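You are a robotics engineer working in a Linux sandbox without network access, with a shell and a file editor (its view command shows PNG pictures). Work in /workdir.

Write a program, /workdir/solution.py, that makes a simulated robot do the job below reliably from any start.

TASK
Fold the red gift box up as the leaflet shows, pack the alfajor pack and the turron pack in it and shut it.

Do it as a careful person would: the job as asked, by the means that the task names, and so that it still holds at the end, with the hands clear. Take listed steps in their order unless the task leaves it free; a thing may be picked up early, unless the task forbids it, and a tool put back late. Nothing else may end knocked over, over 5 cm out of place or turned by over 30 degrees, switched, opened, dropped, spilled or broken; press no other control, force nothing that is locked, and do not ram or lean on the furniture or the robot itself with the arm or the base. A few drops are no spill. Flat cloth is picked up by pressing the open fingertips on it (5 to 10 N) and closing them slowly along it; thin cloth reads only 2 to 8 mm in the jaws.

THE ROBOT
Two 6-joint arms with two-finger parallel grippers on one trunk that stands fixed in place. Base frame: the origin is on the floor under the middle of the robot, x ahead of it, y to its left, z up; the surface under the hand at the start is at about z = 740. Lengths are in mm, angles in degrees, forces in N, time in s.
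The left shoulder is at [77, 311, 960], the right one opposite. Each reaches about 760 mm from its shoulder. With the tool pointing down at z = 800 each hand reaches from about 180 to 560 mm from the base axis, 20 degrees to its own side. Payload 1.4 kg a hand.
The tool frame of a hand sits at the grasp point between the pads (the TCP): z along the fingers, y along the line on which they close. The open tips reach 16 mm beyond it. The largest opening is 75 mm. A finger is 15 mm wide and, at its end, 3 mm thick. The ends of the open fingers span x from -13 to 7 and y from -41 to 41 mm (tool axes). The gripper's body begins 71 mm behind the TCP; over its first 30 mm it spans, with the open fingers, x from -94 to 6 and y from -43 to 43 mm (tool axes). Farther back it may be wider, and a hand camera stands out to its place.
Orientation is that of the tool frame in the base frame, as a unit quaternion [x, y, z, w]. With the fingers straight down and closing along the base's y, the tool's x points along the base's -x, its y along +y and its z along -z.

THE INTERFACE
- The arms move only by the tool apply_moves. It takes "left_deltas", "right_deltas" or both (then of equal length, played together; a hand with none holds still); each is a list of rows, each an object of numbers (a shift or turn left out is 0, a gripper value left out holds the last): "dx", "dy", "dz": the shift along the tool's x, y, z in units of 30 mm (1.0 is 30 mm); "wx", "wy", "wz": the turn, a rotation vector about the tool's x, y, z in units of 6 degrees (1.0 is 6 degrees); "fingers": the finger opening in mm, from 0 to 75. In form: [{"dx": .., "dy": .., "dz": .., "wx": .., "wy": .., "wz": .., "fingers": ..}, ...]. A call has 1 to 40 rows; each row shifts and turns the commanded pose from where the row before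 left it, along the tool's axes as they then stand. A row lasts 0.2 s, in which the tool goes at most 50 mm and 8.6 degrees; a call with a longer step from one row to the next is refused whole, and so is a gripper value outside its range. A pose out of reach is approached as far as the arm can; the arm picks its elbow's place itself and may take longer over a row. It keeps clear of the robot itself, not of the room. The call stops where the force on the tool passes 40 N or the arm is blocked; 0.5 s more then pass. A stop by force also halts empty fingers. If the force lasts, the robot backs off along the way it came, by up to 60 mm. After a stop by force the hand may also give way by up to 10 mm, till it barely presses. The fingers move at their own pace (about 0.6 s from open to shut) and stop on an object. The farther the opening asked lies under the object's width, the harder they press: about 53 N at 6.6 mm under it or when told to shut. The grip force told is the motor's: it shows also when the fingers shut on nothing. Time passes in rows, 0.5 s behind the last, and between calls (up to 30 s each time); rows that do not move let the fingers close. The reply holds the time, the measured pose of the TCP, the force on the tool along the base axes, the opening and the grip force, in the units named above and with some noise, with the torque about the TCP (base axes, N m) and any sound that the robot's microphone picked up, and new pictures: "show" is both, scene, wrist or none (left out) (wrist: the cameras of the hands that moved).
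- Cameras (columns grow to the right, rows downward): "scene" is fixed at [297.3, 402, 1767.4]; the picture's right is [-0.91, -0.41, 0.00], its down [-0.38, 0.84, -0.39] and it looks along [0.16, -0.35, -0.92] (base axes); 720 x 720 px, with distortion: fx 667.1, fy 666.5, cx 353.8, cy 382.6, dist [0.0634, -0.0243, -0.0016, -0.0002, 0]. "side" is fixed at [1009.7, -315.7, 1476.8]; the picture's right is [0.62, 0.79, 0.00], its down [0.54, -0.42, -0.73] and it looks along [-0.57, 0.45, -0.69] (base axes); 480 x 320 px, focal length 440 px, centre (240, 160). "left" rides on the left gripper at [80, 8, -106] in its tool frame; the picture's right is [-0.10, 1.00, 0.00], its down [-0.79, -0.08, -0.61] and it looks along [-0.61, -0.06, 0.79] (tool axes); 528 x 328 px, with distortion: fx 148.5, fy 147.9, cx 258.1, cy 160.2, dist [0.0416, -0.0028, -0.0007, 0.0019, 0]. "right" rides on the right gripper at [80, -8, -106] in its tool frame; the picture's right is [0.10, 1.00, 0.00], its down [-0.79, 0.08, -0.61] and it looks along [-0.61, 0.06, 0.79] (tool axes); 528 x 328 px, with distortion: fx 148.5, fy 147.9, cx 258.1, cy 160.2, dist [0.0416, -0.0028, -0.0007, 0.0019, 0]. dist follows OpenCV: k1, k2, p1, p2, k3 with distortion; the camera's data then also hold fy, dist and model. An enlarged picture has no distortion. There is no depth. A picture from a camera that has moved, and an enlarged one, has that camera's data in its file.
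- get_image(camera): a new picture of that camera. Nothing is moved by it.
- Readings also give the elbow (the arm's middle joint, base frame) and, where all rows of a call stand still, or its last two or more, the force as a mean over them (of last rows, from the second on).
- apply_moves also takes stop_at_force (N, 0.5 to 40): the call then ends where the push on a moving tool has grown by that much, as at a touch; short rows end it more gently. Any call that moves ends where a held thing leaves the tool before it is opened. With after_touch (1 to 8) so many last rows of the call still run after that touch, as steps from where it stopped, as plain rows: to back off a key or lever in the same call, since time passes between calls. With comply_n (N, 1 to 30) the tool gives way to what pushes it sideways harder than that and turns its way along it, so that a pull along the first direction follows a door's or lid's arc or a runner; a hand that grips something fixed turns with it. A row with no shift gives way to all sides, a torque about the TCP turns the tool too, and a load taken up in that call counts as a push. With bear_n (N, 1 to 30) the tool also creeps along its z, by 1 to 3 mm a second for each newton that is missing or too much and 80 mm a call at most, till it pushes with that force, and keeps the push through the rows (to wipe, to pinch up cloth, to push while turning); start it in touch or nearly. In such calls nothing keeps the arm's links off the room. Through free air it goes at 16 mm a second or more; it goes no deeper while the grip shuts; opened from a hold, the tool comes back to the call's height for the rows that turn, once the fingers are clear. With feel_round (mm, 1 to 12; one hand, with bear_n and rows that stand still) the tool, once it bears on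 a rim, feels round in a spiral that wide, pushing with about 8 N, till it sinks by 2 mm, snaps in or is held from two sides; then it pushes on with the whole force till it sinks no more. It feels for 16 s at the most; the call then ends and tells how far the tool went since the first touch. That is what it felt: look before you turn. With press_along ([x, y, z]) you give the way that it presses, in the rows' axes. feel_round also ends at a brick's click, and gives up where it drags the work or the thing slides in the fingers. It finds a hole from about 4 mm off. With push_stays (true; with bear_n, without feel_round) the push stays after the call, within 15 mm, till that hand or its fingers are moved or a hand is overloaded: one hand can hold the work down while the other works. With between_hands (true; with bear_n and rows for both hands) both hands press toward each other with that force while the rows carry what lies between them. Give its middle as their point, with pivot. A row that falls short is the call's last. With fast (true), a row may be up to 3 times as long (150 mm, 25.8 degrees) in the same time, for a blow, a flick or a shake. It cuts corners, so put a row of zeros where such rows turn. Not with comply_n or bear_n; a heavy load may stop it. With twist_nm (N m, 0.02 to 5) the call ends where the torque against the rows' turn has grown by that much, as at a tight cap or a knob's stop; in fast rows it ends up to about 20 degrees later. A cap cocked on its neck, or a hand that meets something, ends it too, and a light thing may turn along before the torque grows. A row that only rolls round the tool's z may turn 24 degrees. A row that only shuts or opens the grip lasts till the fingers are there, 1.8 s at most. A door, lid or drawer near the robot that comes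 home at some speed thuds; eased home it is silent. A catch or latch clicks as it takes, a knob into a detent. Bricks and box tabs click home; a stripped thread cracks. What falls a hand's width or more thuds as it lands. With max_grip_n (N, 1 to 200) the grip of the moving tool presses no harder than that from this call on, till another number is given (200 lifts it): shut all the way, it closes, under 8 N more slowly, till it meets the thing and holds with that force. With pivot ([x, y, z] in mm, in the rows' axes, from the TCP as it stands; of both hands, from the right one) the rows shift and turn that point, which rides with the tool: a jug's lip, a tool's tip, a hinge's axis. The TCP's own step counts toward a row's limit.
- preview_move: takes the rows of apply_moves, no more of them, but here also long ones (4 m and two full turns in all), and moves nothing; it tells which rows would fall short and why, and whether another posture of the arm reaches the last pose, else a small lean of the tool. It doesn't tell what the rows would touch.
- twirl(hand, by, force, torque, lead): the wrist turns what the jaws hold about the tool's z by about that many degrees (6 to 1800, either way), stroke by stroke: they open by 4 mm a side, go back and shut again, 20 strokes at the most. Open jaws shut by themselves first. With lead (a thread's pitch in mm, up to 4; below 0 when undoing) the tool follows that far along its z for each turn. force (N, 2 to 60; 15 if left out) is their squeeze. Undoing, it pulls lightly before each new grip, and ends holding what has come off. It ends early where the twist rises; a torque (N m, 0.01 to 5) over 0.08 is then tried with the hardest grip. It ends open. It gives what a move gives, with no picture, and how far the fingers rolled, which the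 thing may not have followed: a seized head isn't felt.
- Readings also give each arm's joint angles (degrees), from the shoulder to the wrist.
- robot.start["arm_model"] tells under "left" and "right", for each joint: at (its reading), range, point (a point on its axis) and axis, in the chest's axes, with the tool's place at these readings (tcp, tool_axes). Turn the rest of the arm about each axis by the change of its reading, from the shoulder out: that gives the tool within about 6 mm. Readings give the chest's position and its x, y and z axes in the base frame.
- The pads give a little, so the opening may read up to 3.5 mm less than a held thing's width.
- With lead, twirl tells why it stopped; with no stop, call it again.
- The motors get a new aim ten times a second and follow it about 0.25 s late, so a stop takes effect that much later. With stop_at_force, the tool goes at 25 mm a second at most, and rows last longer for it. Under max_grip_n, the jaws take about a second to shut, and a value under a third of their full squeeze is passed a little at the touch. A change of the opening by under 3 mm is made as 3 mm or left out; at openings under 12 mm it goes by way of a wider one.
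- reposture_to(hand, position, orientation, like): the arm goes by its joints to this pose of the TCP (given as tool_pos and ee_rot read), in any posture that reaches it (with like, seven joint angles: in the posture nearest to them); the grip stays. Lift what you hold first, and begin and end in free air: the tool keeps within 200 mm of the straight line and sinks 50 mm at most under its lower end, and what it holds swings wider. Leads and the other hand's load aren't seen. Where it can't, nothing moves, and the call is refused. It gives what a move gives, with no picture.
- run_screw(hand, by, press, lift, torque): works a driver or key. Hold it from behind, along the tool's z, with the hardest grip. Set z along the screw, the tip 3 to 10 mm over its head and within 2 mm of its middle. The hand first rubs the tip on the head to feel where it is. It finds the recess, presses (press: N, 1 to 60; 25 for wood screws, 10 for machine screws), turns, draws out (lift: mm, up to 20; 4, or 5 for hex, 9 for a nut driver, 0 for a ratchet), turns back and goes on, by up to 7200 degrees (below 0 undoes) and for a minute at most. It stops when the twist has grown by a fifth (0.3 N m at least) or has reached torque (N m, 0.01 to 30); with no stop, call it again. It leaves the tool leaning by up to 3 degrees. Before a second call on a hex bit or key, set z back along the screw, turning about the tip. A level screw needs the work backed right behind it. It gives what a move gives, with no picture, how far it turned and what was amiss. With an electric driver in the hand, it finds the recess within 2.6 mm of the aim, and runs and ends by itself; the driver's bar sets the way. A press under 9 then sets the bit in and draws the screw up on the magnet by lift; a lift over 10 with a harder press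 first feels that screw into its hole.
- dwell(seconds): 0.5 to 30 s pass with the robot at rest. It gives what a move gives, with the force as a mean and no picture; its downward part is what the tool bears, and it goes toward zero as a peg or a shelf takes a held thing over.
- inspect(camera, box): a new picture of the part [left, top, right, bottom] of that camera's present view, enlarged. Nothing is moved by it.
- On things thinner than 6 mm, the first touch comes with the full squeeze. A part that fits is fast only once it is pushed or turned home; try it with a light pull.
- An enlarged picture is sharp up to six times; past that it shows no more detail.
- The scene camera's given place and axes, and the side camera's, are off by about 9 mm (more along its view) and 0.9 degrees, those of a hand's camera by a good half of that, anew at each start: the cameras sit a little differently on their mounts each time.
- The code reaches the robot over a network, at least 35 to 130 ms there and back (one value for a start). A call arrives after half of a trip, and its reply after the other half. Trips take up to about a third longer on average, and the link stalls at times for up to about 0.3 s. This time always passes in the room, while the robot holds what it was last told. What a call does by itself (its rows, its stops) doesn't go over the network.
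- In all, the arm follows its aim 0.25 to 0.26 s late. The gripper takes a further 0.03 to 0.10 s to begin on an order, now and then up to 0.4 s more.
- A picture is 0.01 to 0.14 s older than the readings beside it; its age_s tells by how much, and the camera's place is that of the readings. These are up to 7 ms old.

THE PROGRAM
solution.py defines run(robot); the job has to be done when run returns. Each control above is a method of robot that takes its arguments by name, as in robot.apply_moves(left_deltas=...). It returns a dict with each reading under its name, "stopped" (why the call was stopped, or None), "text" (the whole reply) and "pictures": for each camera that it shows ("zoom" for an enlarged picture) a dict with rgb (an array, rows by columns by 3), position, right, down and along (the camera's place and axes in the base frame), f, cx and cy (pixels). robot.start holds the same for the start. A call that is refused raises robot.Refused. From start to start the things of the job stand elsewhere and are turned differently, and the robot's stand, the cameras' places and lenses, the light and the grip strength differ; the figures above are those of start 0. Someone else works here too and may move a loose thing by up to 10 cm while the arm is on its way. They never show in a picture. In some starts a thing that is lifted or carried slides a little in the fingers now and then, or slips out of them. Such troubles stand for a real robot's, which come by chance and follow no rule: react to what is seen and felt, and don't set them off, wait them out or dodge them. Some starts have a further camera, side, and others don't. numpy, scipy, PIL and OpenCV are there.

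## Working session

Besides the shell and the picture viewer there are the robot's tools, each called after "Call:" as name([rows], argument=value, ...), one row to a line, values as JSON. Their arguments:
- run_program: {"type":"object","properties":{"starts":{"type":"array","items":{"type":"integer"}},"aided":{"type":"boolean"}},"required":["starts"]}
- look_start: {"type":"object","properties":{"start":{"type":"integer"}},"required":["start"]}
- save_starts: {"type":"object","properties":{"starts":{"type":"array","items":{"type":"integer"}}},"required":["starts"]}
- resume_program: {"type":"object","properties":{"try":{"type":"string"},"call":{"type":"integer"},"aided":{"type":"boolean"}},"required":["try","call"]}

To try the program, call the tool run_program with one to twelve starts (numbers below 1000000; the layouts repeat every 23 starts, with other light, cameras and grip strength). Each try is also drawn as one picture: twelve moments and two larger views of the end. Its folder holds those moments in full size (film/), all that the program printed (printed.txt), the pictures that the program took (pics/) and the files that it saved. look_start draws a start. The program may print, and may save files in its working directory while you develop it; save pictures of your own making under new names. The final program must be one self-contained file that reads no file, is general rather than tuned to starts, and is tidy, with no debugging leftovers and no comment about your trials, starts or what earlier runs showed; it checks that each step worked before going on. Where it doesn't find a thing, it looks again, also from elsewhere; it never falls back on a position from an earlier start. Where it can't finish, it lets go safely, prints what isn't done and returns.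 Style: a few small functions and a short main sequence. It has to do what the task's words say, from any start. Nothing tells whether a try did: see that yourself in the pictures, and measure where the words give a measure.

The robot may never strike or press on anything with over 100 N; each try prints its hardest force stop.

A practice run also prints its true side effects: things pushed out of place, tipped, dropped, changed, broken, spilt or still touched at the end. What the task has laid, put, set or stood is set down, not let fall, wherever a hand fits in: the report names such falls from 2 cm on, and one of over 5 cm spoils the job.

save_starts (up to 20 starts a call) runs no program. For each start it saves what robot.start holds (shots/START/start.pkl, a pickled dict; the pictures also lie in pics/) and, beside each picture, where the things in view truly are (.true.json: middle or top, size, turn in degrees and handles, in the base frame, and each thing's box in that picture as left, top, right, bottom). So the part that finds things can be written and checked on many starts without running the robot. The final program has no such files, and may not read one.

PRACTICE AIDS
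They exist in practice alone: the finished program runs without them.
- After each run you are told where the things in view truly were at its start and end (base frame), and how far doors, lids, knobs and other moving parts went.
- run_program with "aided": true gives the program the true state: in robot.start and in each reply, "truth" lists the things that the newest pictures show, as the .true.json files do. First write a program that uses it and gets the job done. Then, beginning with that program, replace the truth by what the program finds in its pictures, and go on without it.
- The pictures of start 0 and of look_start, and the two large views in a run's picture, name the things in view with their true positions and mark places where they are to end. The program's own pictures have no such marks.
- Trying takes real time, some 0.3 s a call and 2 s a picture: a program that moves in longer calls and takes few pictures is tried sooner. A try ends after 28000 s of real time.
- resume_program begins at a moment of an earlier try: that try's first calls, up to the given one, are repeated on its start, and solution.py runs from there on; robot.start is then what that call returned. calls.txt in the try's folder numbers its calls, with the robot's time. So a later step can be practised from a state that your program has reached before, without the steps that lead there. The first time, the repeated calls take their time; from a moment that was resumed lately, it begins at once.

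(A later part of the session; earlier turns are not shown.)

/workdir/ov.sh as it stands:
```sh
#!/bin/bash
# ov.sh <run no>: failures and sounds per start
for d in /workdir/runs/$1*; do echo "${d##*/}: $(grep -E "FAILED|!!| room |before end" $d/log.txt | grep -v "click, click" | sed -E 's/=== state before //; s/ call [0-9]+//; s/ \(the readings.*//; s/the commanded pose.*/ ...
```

```bash
cd /workdir && ./ov.sh 059 && wc -l src/*.py && ls
```

```text
059_start111: [3 2s] box [424. 188.] -60 room 232.0 676.0 -138.66475033263166;[276 455s] FAILED close_left_side the left side wall does not stand off the table;[294 486s] FAILED close_left_side the left side wall does not stand off the table;[312 517s] FAILED close_left_side the left side wall does not stand off the table;[330 549s] FAILED close_left_side the left side wall does not stand off the table;
059_start112: [3 2s] box [448. 132.] -120 room 284.0 784.0 -180.7151938139779;[129 177s] !! stopped in row 17 (left hand): the held thing left the tool; ;[273 447s] !! stopped in row 2 (right hand): the force on the tool passed its limit at 40 N;[273 447s] FAILED close_right_side a move was cut short: stopped in row 2 (right hand): the force on the tool passed its limit at ;[279 455s] FAILED close_right_side the box is not to be seen;[287 465s] FAILED close_right_side the left hand cannot reach [ 256. -557. 842.];[295 475s] FAILED close_right_side the left hand cannot reach [ 282. -562. 842.];
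059_start113: [3 2s] box [580. 228.] 64 room 336.0 796.0 -58.81099291980688;[253 430s] room 27.8 1 [0. 0.];[257 435s] room 4.0 1 [0. 0.];[267 450s] room 4.8 1 [0. 0.];[275 462s] room 4.8 1 [0. 0.];[277 465s] FAILED pack_alfajor the alfajor cannot be gripped;[287 478s] room 4.8 1 [0. 0.];[296 491s] room 9.0 1 [0. 0.];[300 496s] !! forced drop pack_alfajor 6;[301 499s] FAILED pack_alfajor a move was cut short: stopped in row 6: the held thing left the tool (FORCED);[337 552s] FAILED pack_alfajor the alfajor cannot be gripped;[373 606s] FAILED pack_alfajor the alfajor cannot be gripped;
059_start114: [3 2s] box [388. 92.] -52 room 176.0 636.0 -158.38948513154327;[268 455s] room 29.6 1 [0. 0.];[285 481s] room 41.5 0 [0. 0.];[360 614s] end;
059_start115: [3 2s] box [480. 76.] 8 room 232.0 740.0 -132.0;[180 316s] FAILED close_right_side the right side wall does not stand off the table;[258 450s] FAILED close_left_side the left side wall does not stand off the table;[285 493s] room 28.9 1 [0. 0.];[290 499s] room 28.0 1 [0. 0.];[295 506s] room 28.9 1 [0. 0.];[300 512s] room 27.1 1 [0. 0.];[305 518s] room 28.9 1 [0. 0.];[310 525s] room 28.0 1 [0. 0.];[315 531s] room 28.9 1 [0. 0.];[319 537s] !! forced drop pack_alfajor 1;[320 539s] FAILED pack_alfajor a move was cut short: stopped in row 1: the held thing left the tool (FORCED);[330 551s] room 20.5 1 [0. 0.];[347 579s] room 44.1 0 [0. 0.];[352 586s] room 42.7 0 [0. 0.];[357 592s] room 44.3 0 [0. 0.];[362 598s] room 43.8 0 [0. 0.];[367 605s] room 43.3 0 [0. 0.];[372 612s] room 44.2 0 [0. 0.];[447 748s] end;
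059_start116: [3 3s] box [392. 120.] 144 room 192.0 700.0 -168.9380694497922;[306 495s] room 26.1 1 [0. 0.];[323 521s] room 26.8 0 [0. 0.];[328 527s] room 26.5 0 [0. 0.];[333 533s] room 26.9 0 [0. 0.];[338 539s] room 26.5 0 [0. 0.];[343 545s] room 26.3 0 [0. 0.];[348 552s] room 26.2 0 [0. 0.];[433 704s] end;
059_start117: [3 2s] box [468. 264.] -116 room 276.0 708.0 -41.903827691677876;[299 496s] room 10.0 1 [0. 0.];[316 520s] room 47.4 0 [0. 0.];[401 673s] end;
059_start118: [3 2s] box [492. 200.] -32 room 252.0 748.0 5.510464967966584;[231 389s] !! stopped in row 8 (right hand): the held thing left the tool; ;[273 462s] room 30.2 0 [0. 0.];[278 468s] room 25.9 1 [0. 0.];[283 474s] room 26.0 1 [0. 0.];[300 502s] room 4.9 0 [0. 0.];[305 510s] room 10.0 0 [0. 0.];[309 516s] !! forced drop pack_turron 17;[310 521s] FAILED pack_turron a move was cut short: stopped in row 17: the held thing left the tool (FORCED);[320 533s] room 52.2 0 [0. 0.];[405 684s] end;
059_start119: [3 3s] box [468. 196.] -8 room 292.0 724.0 -49.309325255990956;[95 155s] FAILED raise_back_wall the back wall does not stand;[108 175s] FAILED raise_back_wall the flap is not between the fingers;[121 195s] FAILED raise_back_wall the flap is not between the fingers;[134 215s] FAILED raise_back_wall the flap is not between the fingers;
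059_start120: [3 2s] box [448. 152.] -72 room 252.0 712.0 -116.30639113582771;[273 445s] !! stopped in row 2 (left hand): the force on the tool passed its limit at 42 N;[273 445s] FAILED close_left_side a move was cut short: stopped in row 2 (left hand): the force on the tool passed its limit at 42;[315 503s] FAILED close_left_side the tabs did not click home;[355 556s] FAILED close_left_side the tabs did not click home;[395 609s] FAILED close_left_side the tabs did not click home;
  134 src/a_geo.py
  258 src/b_vis.py
  227 src/c_arm.py
  230 src/d_job.py
  421 src/e_fold.py
  146 src/f_pack.py
  135 src/g_lid.py
   58 src/z_main.py
 1609 total
build.py
cal0.pkl
cal13.pkl
cal18.pkl
clear_rows.pkl
clr.py
dev.py
ears.py
ed.py
ends.sh
err.py
exp.py
fake.py
fitclear.py
fitclear2.py
fitk.py
kin.py
lab.py
labelcases.pkl
labelref.pkl
layouts.pkl
lg.sh
lib0.py
load.py
look.py
montage.py
offs.py
ov.sh
packs.pkl
pics
pin.py
pv.py
runs
shots
sides.py
solution.py
src
src_050
src_053
src_055
src_056
src_058
src_058b
src_059
start0
t.py
t1.py
t10.py
t11.py
t12.py
t13.py
t14.py
t15.py
t16.py
t17.py
t18.py
t19.py
t2.py
t20.py
t21.py
t22.py
t23.py
t24.py
t25.py
t26.py
t27.py
t28.py
t29.py
t3.py
t30.py
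t31.py
t32.py
t33.py
t34.py
t35.py
t36.py
t37.py
t38.py
t39.py
t4.py
t40.py
t41.py
t42.py
t43.py
t5.py
t50.py
t51.py
t52.py
t53.py
t54.py
t6.py
t60.py
t61.py
t62.py
t63.py
t64.py
t7.py
t8.py
t9.py
util.py
v
vis.py
x_pinch.py
zooms.py
```

```bash
cd /workdir && cat src/e_fold.py
```

```text
# ---------------------------------------------------------------- bending creases

class Touch(NamedTuple):
    """A fingertip's place in the plane across a crease: out along the flat panel and up from its underside.

    The fingers point in, slope degrees below the flat panel; aside is how far that fingertip lies outside the tool's axis,
    and shift moves it along the crease.
    """
    out: float
    up: float
    slope: float
    force: tuple = (0, 0)
    fingers: float = 0
    aside: float = 0
    shift: float = 0


def across(job, arm, panel, offset, legs, least=0):
    """Goals for lists of touches, offset along a panel's crease. The hand leans along the crease as little as its reach allows."""
    parent, crease, way, _ = PANELS[panel]
    frame = fold(job.box, job.angles)[parent]
    origin = place(frame, (*crease, 0) + offset * abs(np.cross(Z, way)))
    out, up = frame[:3, :3] @ way, frame[:3, 2]
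    side = np.cross(up, out)
    side *= np.sign(side @ (origin - arm.shoulder))
    choices = sorted(product(range(0, 49, 12), range(least, 49, 12)), key=sum)

    def goal(touch, leans):
        lean = np.interp(touch.slope, (20, 50), leans)
        along = -cos(lean) * (cos(touch.slope) * out + sin(touch.slope) * up) + sin(lean) * side
        tip = origin + touch.shift * side + touch.out * out + (touch.up + 6 * sin(lean) * sin(touch.slope)) * up
        finger = np.sign(np.cross(side, -up) @ out) * touch.aside
        return Goal(tool(tip, along, side, finger), touch.fingers, touch.force[0] * out + touch.force[1] * up, finger)

    return within_reach(arm, ([[goal(touch, leans) for touch in leg] for leg in legs] for leans in choices))


def pushing(angle, radius, slope, force=2):
    """The shut fingertips behind a panel that is bent by this angle."""
    return Touch(radius * cos(angle) + 4 * sin(angle), radius * sin(angle) - 4 * cos(angle) + CARD / 2, slope,
                 (-force * sin(angle), force * cos(angle)))


def hover(job, plan, height=50, eyes=()):
    """Bring the hands over the first goals that plan() gives, and follow the box if it is no longer there."""
    for _ in range(3):
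        go(job, {arm: lifted(arm, goal, height) for arm, goal in plan().items()})
        if locate(job, eyes, job.loose) < 15:
            return
    raise Failed("the box does not stay in its place")


def let_go(job, arm, height=90):
    T = arm.true()
    job.rig.move({arm: [Goal(raised(T, 8)), Goal(raised(T, height))]})


def pinch_up(job, panel, offset, length, angle=55):
    """Bend a flat panel open with one hand: a fingertip bears down on the crease, the other grips the edge, and the hand tilts."""
    rig, arm, width = job.rig, job.rig.left, length + 10

    def tilted(by, fingers=length - 16, force=22):
        return Touch(-2.5, CARD, 87.5 + by, (0, -force - by / 8), fingers, -max(fingers, length - 3) / 2 - 1.2 - 2 * cos(by))

    def plan(tilt):
        return across(job, arm, panel, offset, [
            [tilted(tilt, width)],
            [tilted(tilt + by) for by in (0, 0, 0, 0.7, 1.4, 2.2, 3, 5, 7)],
            [*map(tilted, np.linspace(11, angle, 10))]])

    def pinch(tilt):
        hover(job, lambda: {arm: plan(tilt)[0][0]}, 30, [arm])
        (down,), *bend = plan(tilt)
        held = False
        with suppress(Failed):
            press(job, {arm: down})
            for leg in bend:
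                if arm.opening > length - 11:
                    rig.move({arm: leg}, SLOW, holding=False, max_grip_n=11)
            held = arm.opening > length - 11
        T = arm.true(force=arm.force)
        dev.snap(rig, "left")  #D
        dev.log("  pinch", tilt, held)  #D
        rig.move({arm: [Goal(T, width), Goal(raised(T, 20)), Goal(raised(T, 70))]}, max_grip_n=200)
        return held

    if not any(map(pinch, (1, 1.7, 0.3, 1, 1.7, 0.3))):
        raise Failed(f"the {panel} slipped off the fingertip")
    job.angles[panel] = 26


def crease(job, arm, path, back, seconds=6):
    """Push a panel along the path, give its crease time to set, and ease off along the way back."""
    job.rig.move({arm: path}, 15, holding=arm.opening > 1)
    dev.zoom(job.rig, job.box[:3, 3], 260)  #D
    job.rig.wait(seconds)
    job.rig.move({arm: back})


def loosen_front(job):
    lay_out(job)
    park(job, job.rig.right)
    pinch_up(job, "front", -25, 65)


def loosen_flap(job):
    pinch_up(job, "flap", 0, 57.4)


def raise_back_wall(job):
    """The right hand holds the floor down. The left swings the lid up taut by its flap, then pushes the wall itself over."""
    left, right = job.rig.arms

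    def holding():
        return across(job, right, "front", 0, [[Touch(-34, CARD + 2, 46, (0, -16))]])[0][0]

    def by_flap(angle, pull=0, fingers=0, depth=33):
        slope = max(38, angle - 14)
        return Touch(180 * cos(angle) + depth * cos(slope), 180 * sin(angle) + depth * sin(slope) + CARD / 2, slope,
                     (pull * cos(angle), pull * sin(angle)), fingers)

    def plan():
        return across(job, left, "back", 0, [
            [by_flap(0, 0, 44, 70), by_flap(0, 0, 44), by_flap(0)],
            [by_flap(angle, 4.5) for angle in range(5, 106, 10)],
            [by_flap(90, 2), by_flap(75, 1), by_flap(62), by_flap(62, 0, 40), by_flap(60, 0, 40, 80)]])

    hover(job, lambda: {right: holding(), left: plan()[0][0]})
    press(job, {right: holding()})
    grip, swing, back = plan()
    job.rig.move({left: grip})
    if left.opening < 1:
        raise Failed("the flap is not between the fingers")
    crease(job, left, swing, back, 3)
    arc = [pushing(angle, 55, slope, 3) for angle, slope in ((50, 14), (65, 20), (80, 32), (95, 44), (110, 48), (125, 52), (140, 55))]
    under, push, back = across(job, left, "back", 0, [
        [Touch(215, 165, 35), Touch(150, 85, 15), Touch(60, 40, 14)], arc, arc[-2:2:-1] + [Touch(20, 58, 40), Touch(150, 110, 50)]])
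    job.rig.move({left: under})
    crease(job, left, push, back)
    job.angles.update(back=80, flap=0)
    job.loose = ["back"]
    locate(job, free=["back", "lid", "flap"])
    let_go(job, right)
    if job.angles["back"] < 60:
        raise Failed("the back wall does not stand")


def raise_front_wall(job):
    left, right = job.rig.arms

    def holding():
        return Goal(resting(job.box @ tool((-25, 21, 0), (sin(18), 0, -cos(18)), X), 0, CARD), 0, -14 * Z)

    arc = [pushing(angle, 52, 48, 1 + angle / 50) for angle in range(20, 141, 15)]
    above, push, back = across(job, right, "front", -25, [
        [Touch(80, 60, 48)], [Touch(80, 35, 48), Touch(77, 5, 48), Touch(54, 5, 48)] + arc, arc[-3:2:-2] + [Touch(60, 70, 48)]])
    job.rig.move({left: [Goal(job.box @ tool(tip, X - Z, X)) for tip in ((30, 230, 260), (30, 0, 260))]}, FAST)
    job.rig.move({left: [Goal(raised(holding().pose, 30))], right: above}, FAST)
    press(job, {left: holding()})
    crease(job, right, push, back)
    job.angles["front"] = 79
    locate(job, free=["front"])
    if job.angles["front"] < 55:
        raise Failed("the front wall does not stand")
    job.angles["front"] = 79
    let_go(job, left, 200)
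    park(job, right)


# ---------------------------------------------------------------- ears and side walls

def outward(arm):
    """The side of the box, along its x, that is this arm's once the lid stands away from the robot."""
    return -arm.side


def by_front_wall(job, course, seconds=0):
    """Grip the front wall with the left hand and take the box along the two lists of poses that course() gives, resting between them."""
    arm = job.rig.left

    def legs(lean):
        grip = fold(np.eye(4), job.angles)["front"] @ tool((-24, -90, CARD / 2), (sin(lean), cos(lean), 0), X)
        there, back = course()
        end = (there + back)[-1]
        return [[Goal(job.box @ grip @ pose(-55 * Z), 54), Goal(job.box @ grip, 54), Goal(job.box @ grip, 0)],
                [Goal(box @ grip, 0) for box in there],
                [Goal(box @ grip, 0) for box in back]
                + [Goal(end @ grip, 30), Goal(end @ grip @ pose(-52 * Z), 30), Goal(end @ pose(-40 * Y) @ grip @ pose(-68 * Z), 30)]]

    def plan():
        return within_reach(arm, map(legs, (0, 15, 30, 45, -15)))

    hover(job, lambda: {arm: plan()[0][0]}, 0, [arm])
    (grip, there, back), end = plan(), sum(course(), [])[-1]
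    job.rig.move({arm: grip})
    if arm.opening < 1:
        raise Failed("the front wall is not between the fingers")
    crease(job, arm, there, back, seconds)
    job.box = end


def sliding(start, target):
    turn = wrap(yaw_of(target) - yaw_of(start))
    return [on_table(*(start + k * (target - start))[:2, 3], yaw_of(start) + k * turn) for k in np.linspace(0, 1, 8)]


def rolling(box, side):
    """Poses that tip the box onto a flat side wall, which bends that wall's crease, and poses that set it back."""
    poses = [box @ about((side * 93.2, 0, 0), side * angle * Y) for angle in range(0, 61, 10)]
    return poses, poses[::-1]


def station(job, y, room):
    """A place for the box with its lid away from the robot and this much room to the right; moved to the left, it turns to the robot."""
    further = np.clip(job.right + room - y, 0, 125)
    return on_table(min(435, job.far - 215), y + further, further / 14 - 85)


def bring_to(job, target, slack=20):
    """Slide the standing box to the target, unless it is there."""
    def course():
        aside = on_table(job.box[0, 3], target[1, 3], yaw_of(job.box))
        return sliding(job.box, aside)[1::3] + sliding(aside, target)[1::2], []

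    locate(job, [], job.loose)
    if not is_near(job.box, target, slack):
        park(job, *job.rig.arms)
        by_front_wall(job, course, 0.5)
        park(job, job.rig.left)


def sweep(job, arm, wall):
    """Goals for a fingertip to push an ear round by its far end and low down, so that its wall stays put, and goals to leave it."""
    s, ear = outward(arm), f"{arm.name} {wall} ear"

    def legs(slopes, skews, level, tilt):
        def behind(angle, out=0, gap=3, force=1):
            frame = fold(job.box, {**job.angles, ear: angle})[ear]
            tip = place(frame, (s * (np.interp(angle, (10, 50), (138, 134)) + out), np.interp(angle, (70, 135), (level, np.sign(level) * 82)), -gap))
            slope, skew = np.interp(angle, (20, 90), slopes), np.interp(angle, (20, 110), skews)
            along = (-s * cos(slope) * cos(skew), cos(slope) * sin(skew), -sin(slope))
            return Goal(job.box @ tool(place(inv(job.box), tip), along, Z - np.interp(angle, (20, 90), (tilt, 0)) * Y), 0, force * frame[:3, 2])

        return ([behind(0, 20, 20, 0), behind(0, 0, 20, 0), behind(0), *map(behind, np.linspace(12, 135, 10))],
                [behind(105), behind(75, 0, 12, 0), behind(60, 5, 50, 0)])

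    if wall == "back":
        return within_reach(arm, (legs((38, 38), (skew, skew), 95, 0) for skew in (32, 42)), 6)
    return within_reach(arm, (legs((45, slope), (first, last), -81, 0.35) for last, slope, first in product((10, 20), (45, 56, 66), (10, 20, 30))))


def fold_ears(job, arm, helper):
    """Sweep both ears of the arm's side in, while the helper pins the other side wall to the table."""
    ears = [f"{arm.name} {wall} ear" for wall in ("front", "back")]

    def holding():
        return pressing(helper, place(job.box, (outward(helper) * 194, -5, 0)), -20 * Z, 0, 50)

    bring_to(job, station(job, 130, 245), 30)
    hover(job, lambda: {arm: sweep(job, arm, "front")[0][0], helper: holding()}, 30, [arm])
    press(job, {helper: holding()})
    for wall, ear in zip(("front", "back"), ears):
        crease(job, arm, *sweep(job, arm, wall), 4)
        job.angles[ear] = 77
    job.angles["front"] = 75
    let_go(job, helper, 60)
    job.rig.move({arm: [Goal(raised(sweep(job, arm, "front")[0][0].pose, 30))]})
    locate(job, [arm], ["back"] + ears)
    let_go(job, arm, 40)
    if min(job.angles[ear] for ear in ears) < 40:
        raise Failed("an ear is not folded in")
    job.angles.update(dict.fromkeys(ears, 77))


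def fold_left_ears(job):
    fold_ears(job, job.rig.left, job.rig.right)


def fold_right_ears(job):
    fold_ears(job, job.rig.right, job.rig.left)
    park(job, job.rig.right)


def side_legs(job, arm):
    """Goals to get under a side wall, to push it up and begin to roll it, and to roll its inner wall down inside."""
    def fork(top, roll, reach, force=0):
        """One fingertip behind the outer wall, the other on the inner wall; that and the narrow top are rolled over by these angles."""
        inward = 6.8 * sin(top) + reach * sin(roll) - 1.5 * cos(roll) + 3
        up = 66.6 + 6.8 * cos(top) + reach * cos(roll) + 1.5 * sin(roll)
        low = min(52, up - 0.5)
        span = np.hypot(inward, up - low)
        return Touch(3, low, np.degrees(np.arctan2(inward, up - low)), (0, -force), span, span / 2, np.interp(roll, (30, 90), (0, 32)))

    if job.angles[arm.name + " outer"] < 22:
        raise Failed(f"the {arm.name} side wall does not stand off the table")
    return across(job, arm, arm.name + " outer", -8, [
        [Touch(148, 40, 35), Touch(135, 33, 35), Touch(102, 34, 33)],
        [Touch(80, 41, 28), Touch(62, 45, 25), pushing(48, 64, 22), pushing(62, 60, 18), pushing(74, 56, 14), pushing(86, 52, 10, 1),
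         Touch(3, 52, 10, (0, 0), 36, 18), *(fork(roll / 2, roll, 57 - roll / 4, 4 * sin(roll) ** 2) for roll in range(15, 91, 15))],
        [fork(70, 90, 22, 4), fork(90, 100, 13, 4), fork(105, 118, 13, 5), fork(105, 138, 20, 4), fork(100, 152, 34, 3), fork(95, 156, 54, 3),
         fork(90, 180, 50)]], 48)


def lock_side(job, arm, roll_in):
    """Roll the inner wall in and squeeze it flat; then, with a light grip, press on its top with the palm till the tabs click."""
    rig, clicks = job.rig, job.rig.clicks

    def astride(height, fingers=0, force=0):
        return Goal(job.box @ tool((outward(arm) * 89.8, 24, height), (0, sin(48), -cos(48)), Y), fingers, -force * Z)

    rig.move({arm: roll_in[:-1]}, SLOW, holding=False, max_grip_n=25)
    dev.snap(rig, "left")  #D
    for _ in range(2):
        if rig.clicks == clicks:
            rig.move({arm: [astride(20)] * 4}, SLOW, holding=False, max_grip_n=200)
            dev.snap(rig, "left")  #D
            rig.move({arm: [astride(20)] * 3}, SLOW, holding=False, max_grip_n=3)
        for force in range(0, 37, 3):
            if rig.clicks > clicks or arm.force[2] > 34:
                break
            rig.move({arm: [astride(15, 0, force)]}, SLOW, holding=False)
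    rig.move({arm: [astride(20), astride(20, 30), astride(20, 30), astride(100, 30)]}, holding=False, max_grip_n=200)
    dev.snap(rig, "left")  #D
    if rig.clicks == clicks:
        raise Failed("the tabs did not click home")
    job.angles.update({f"{arm.name} {part}": 90 for part in ("outer", "top", "inner", "front ear", "back ear")}, back=89, front=89)


def draw_upright(job, *walls):
    """The left hand lays a finger's long edge on the top corner of each wall's left ear and draws it in; it keeps hold of the last.

    Returns the goals by which the hand can leave.
    """
    arm = job.rig.left

    def legs(skew):
        def on_ear(wall, angle, lift=0, force=0):
            side = PANELS[wall][2][1]
            corner = -94, side * (43 + 60.7 * cos(angle) - 30.3 * sin(angle)), CARD / 2 + 60.7 * sin(angle) + 30.3 * cos(angle) + lift
            return Goal(job.box @ tool(corner, (cos(41), skew, -sin(41)), -Z) @ pose((40, 0, 39)), 20, -force * Z)

        def draw(wall, start):
            return [on_ear(wall, start, 14), on_ear(wall, start), *(on_ear(wall, angle, 0, 10) for angle in np.linspace(start, 96, 8))]

        above = [Goal(job.box @ tool((-115, -20, 170), (cos(45), skew, -sin(45)), bulge), 20) for bulge in (Z, -Z)]
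        return [above + [on_ear("front", 80, 25)], *(draw(wall, min(job.angles[wall], 75)) for wall in walls)]

    above, *draws = within_reach(arm, map(legs, (0.1, 0.2, 0, 0.3, -0.1)), 6)
    job.rig.move({arm: above}, FAST)
    for wall, draw in zip(walls, draws):
        job.rig.move({arm: [Goal(raised(arm.true(), 12)), *draw]}, 12, holding=False)
        dev.snap(job.rig, "left")  #D
        if arm.force[2] < 4:
            raise Failed(f"the finger missed the {wall} wall's ear")
        job.angles[wall] = 80
    return above[1::-1]


def loosen_side(job, arm, target):
    """Take the box to the target and tip it onto the arm's side wall, so that this stands off the table."""
    def course():
        over, back = rolling(target, outward(arm))
        return sliding(job.box, target)[1::2] + over, back

    wall = arm.name + " outer"
    if job.angles.get(wall, 0) > 22:
        bring_to(job, target)
    else:
        by_front_wall(job, course, 3)
        job.angles[wall] = 29
    job.loose = sorted({*job.loose, wall})


def close_right_side(job):
    """The inner wall only clears the ears while the long walls stand upright, which the left hand sees to."""
    rig = job.rig
    left, right = rig.arms

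    def holding(back=0):
        return Goal(resting(job.box @ tool((-20, 0, 0), (sin(36), 0, -cos(36)), X), 0, CARD) @ pose(-back * Z), 0, -14 * Z * (not back))

    bring_to(job, station(job, 130, 245), 30)
    away = draw_upright(job, "back")
    let_go(job, left, 25)
    rig.move({left: away}, FAST)
    loosen_side(job, right, station(job, 130, 245))
    hover(job, lambda: {right: side_legs(job, right)[0][0], left: holding(80)}, 10, [right])
    under, over, roll_in = side_legs(job, right)
    rig.move({right: under})
    press(job, {left: holding()})
    rig.move({right: over}, 12, holding=False)
    dev.zoom(job.rig, job.box[:3, 3], 200)  #D
    rig.move({left: [Goal(raised(holding(back).pose, 6)) for back in (1, 90)]})
    away = draw_upright(job, "front", "back")
    lock_side(job, right, roll_in)
    job.loose = []
    let_go(job, left, 25)
    rig.move({left: away}, FAST)
    park(job, right)


def close_left_side(job):
    """The right hand holds the box by the side that is done."""
    rig = job.rig
    left, right = rig.arms

    def on_wall(height, fingers, force=0):
        return Goal(job.box @ tool((89.8, -12, height), (0, sin(33), -cos(33)), Y), fingers, -force * Z)

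    job.angles.update({"left front ear": 85, "left back ear": 85})
    loosen_side(job, left, station(job, 65, 115))
    hover(job, lambda: {left: side_legs(job, left)[0][0], right: on_wall(80, 40)}, 10, rig.arms)
    under, over, roll_in = side_legs(job, left)
    rig.move({left: under, right: [on_wall(80, 40), on_wall(44, 40), on_wall(44, 0), on_wall(44, 0, 8)]})
    rig.move({left: over}, 12, holding=False)
    lock_side(job, left, roll_in)
    rig.move({right: [on_wall(44, 36), on_wall(130, 36)]})
    park(job, *rig.arms)
    job.loose = ["lid"]
```

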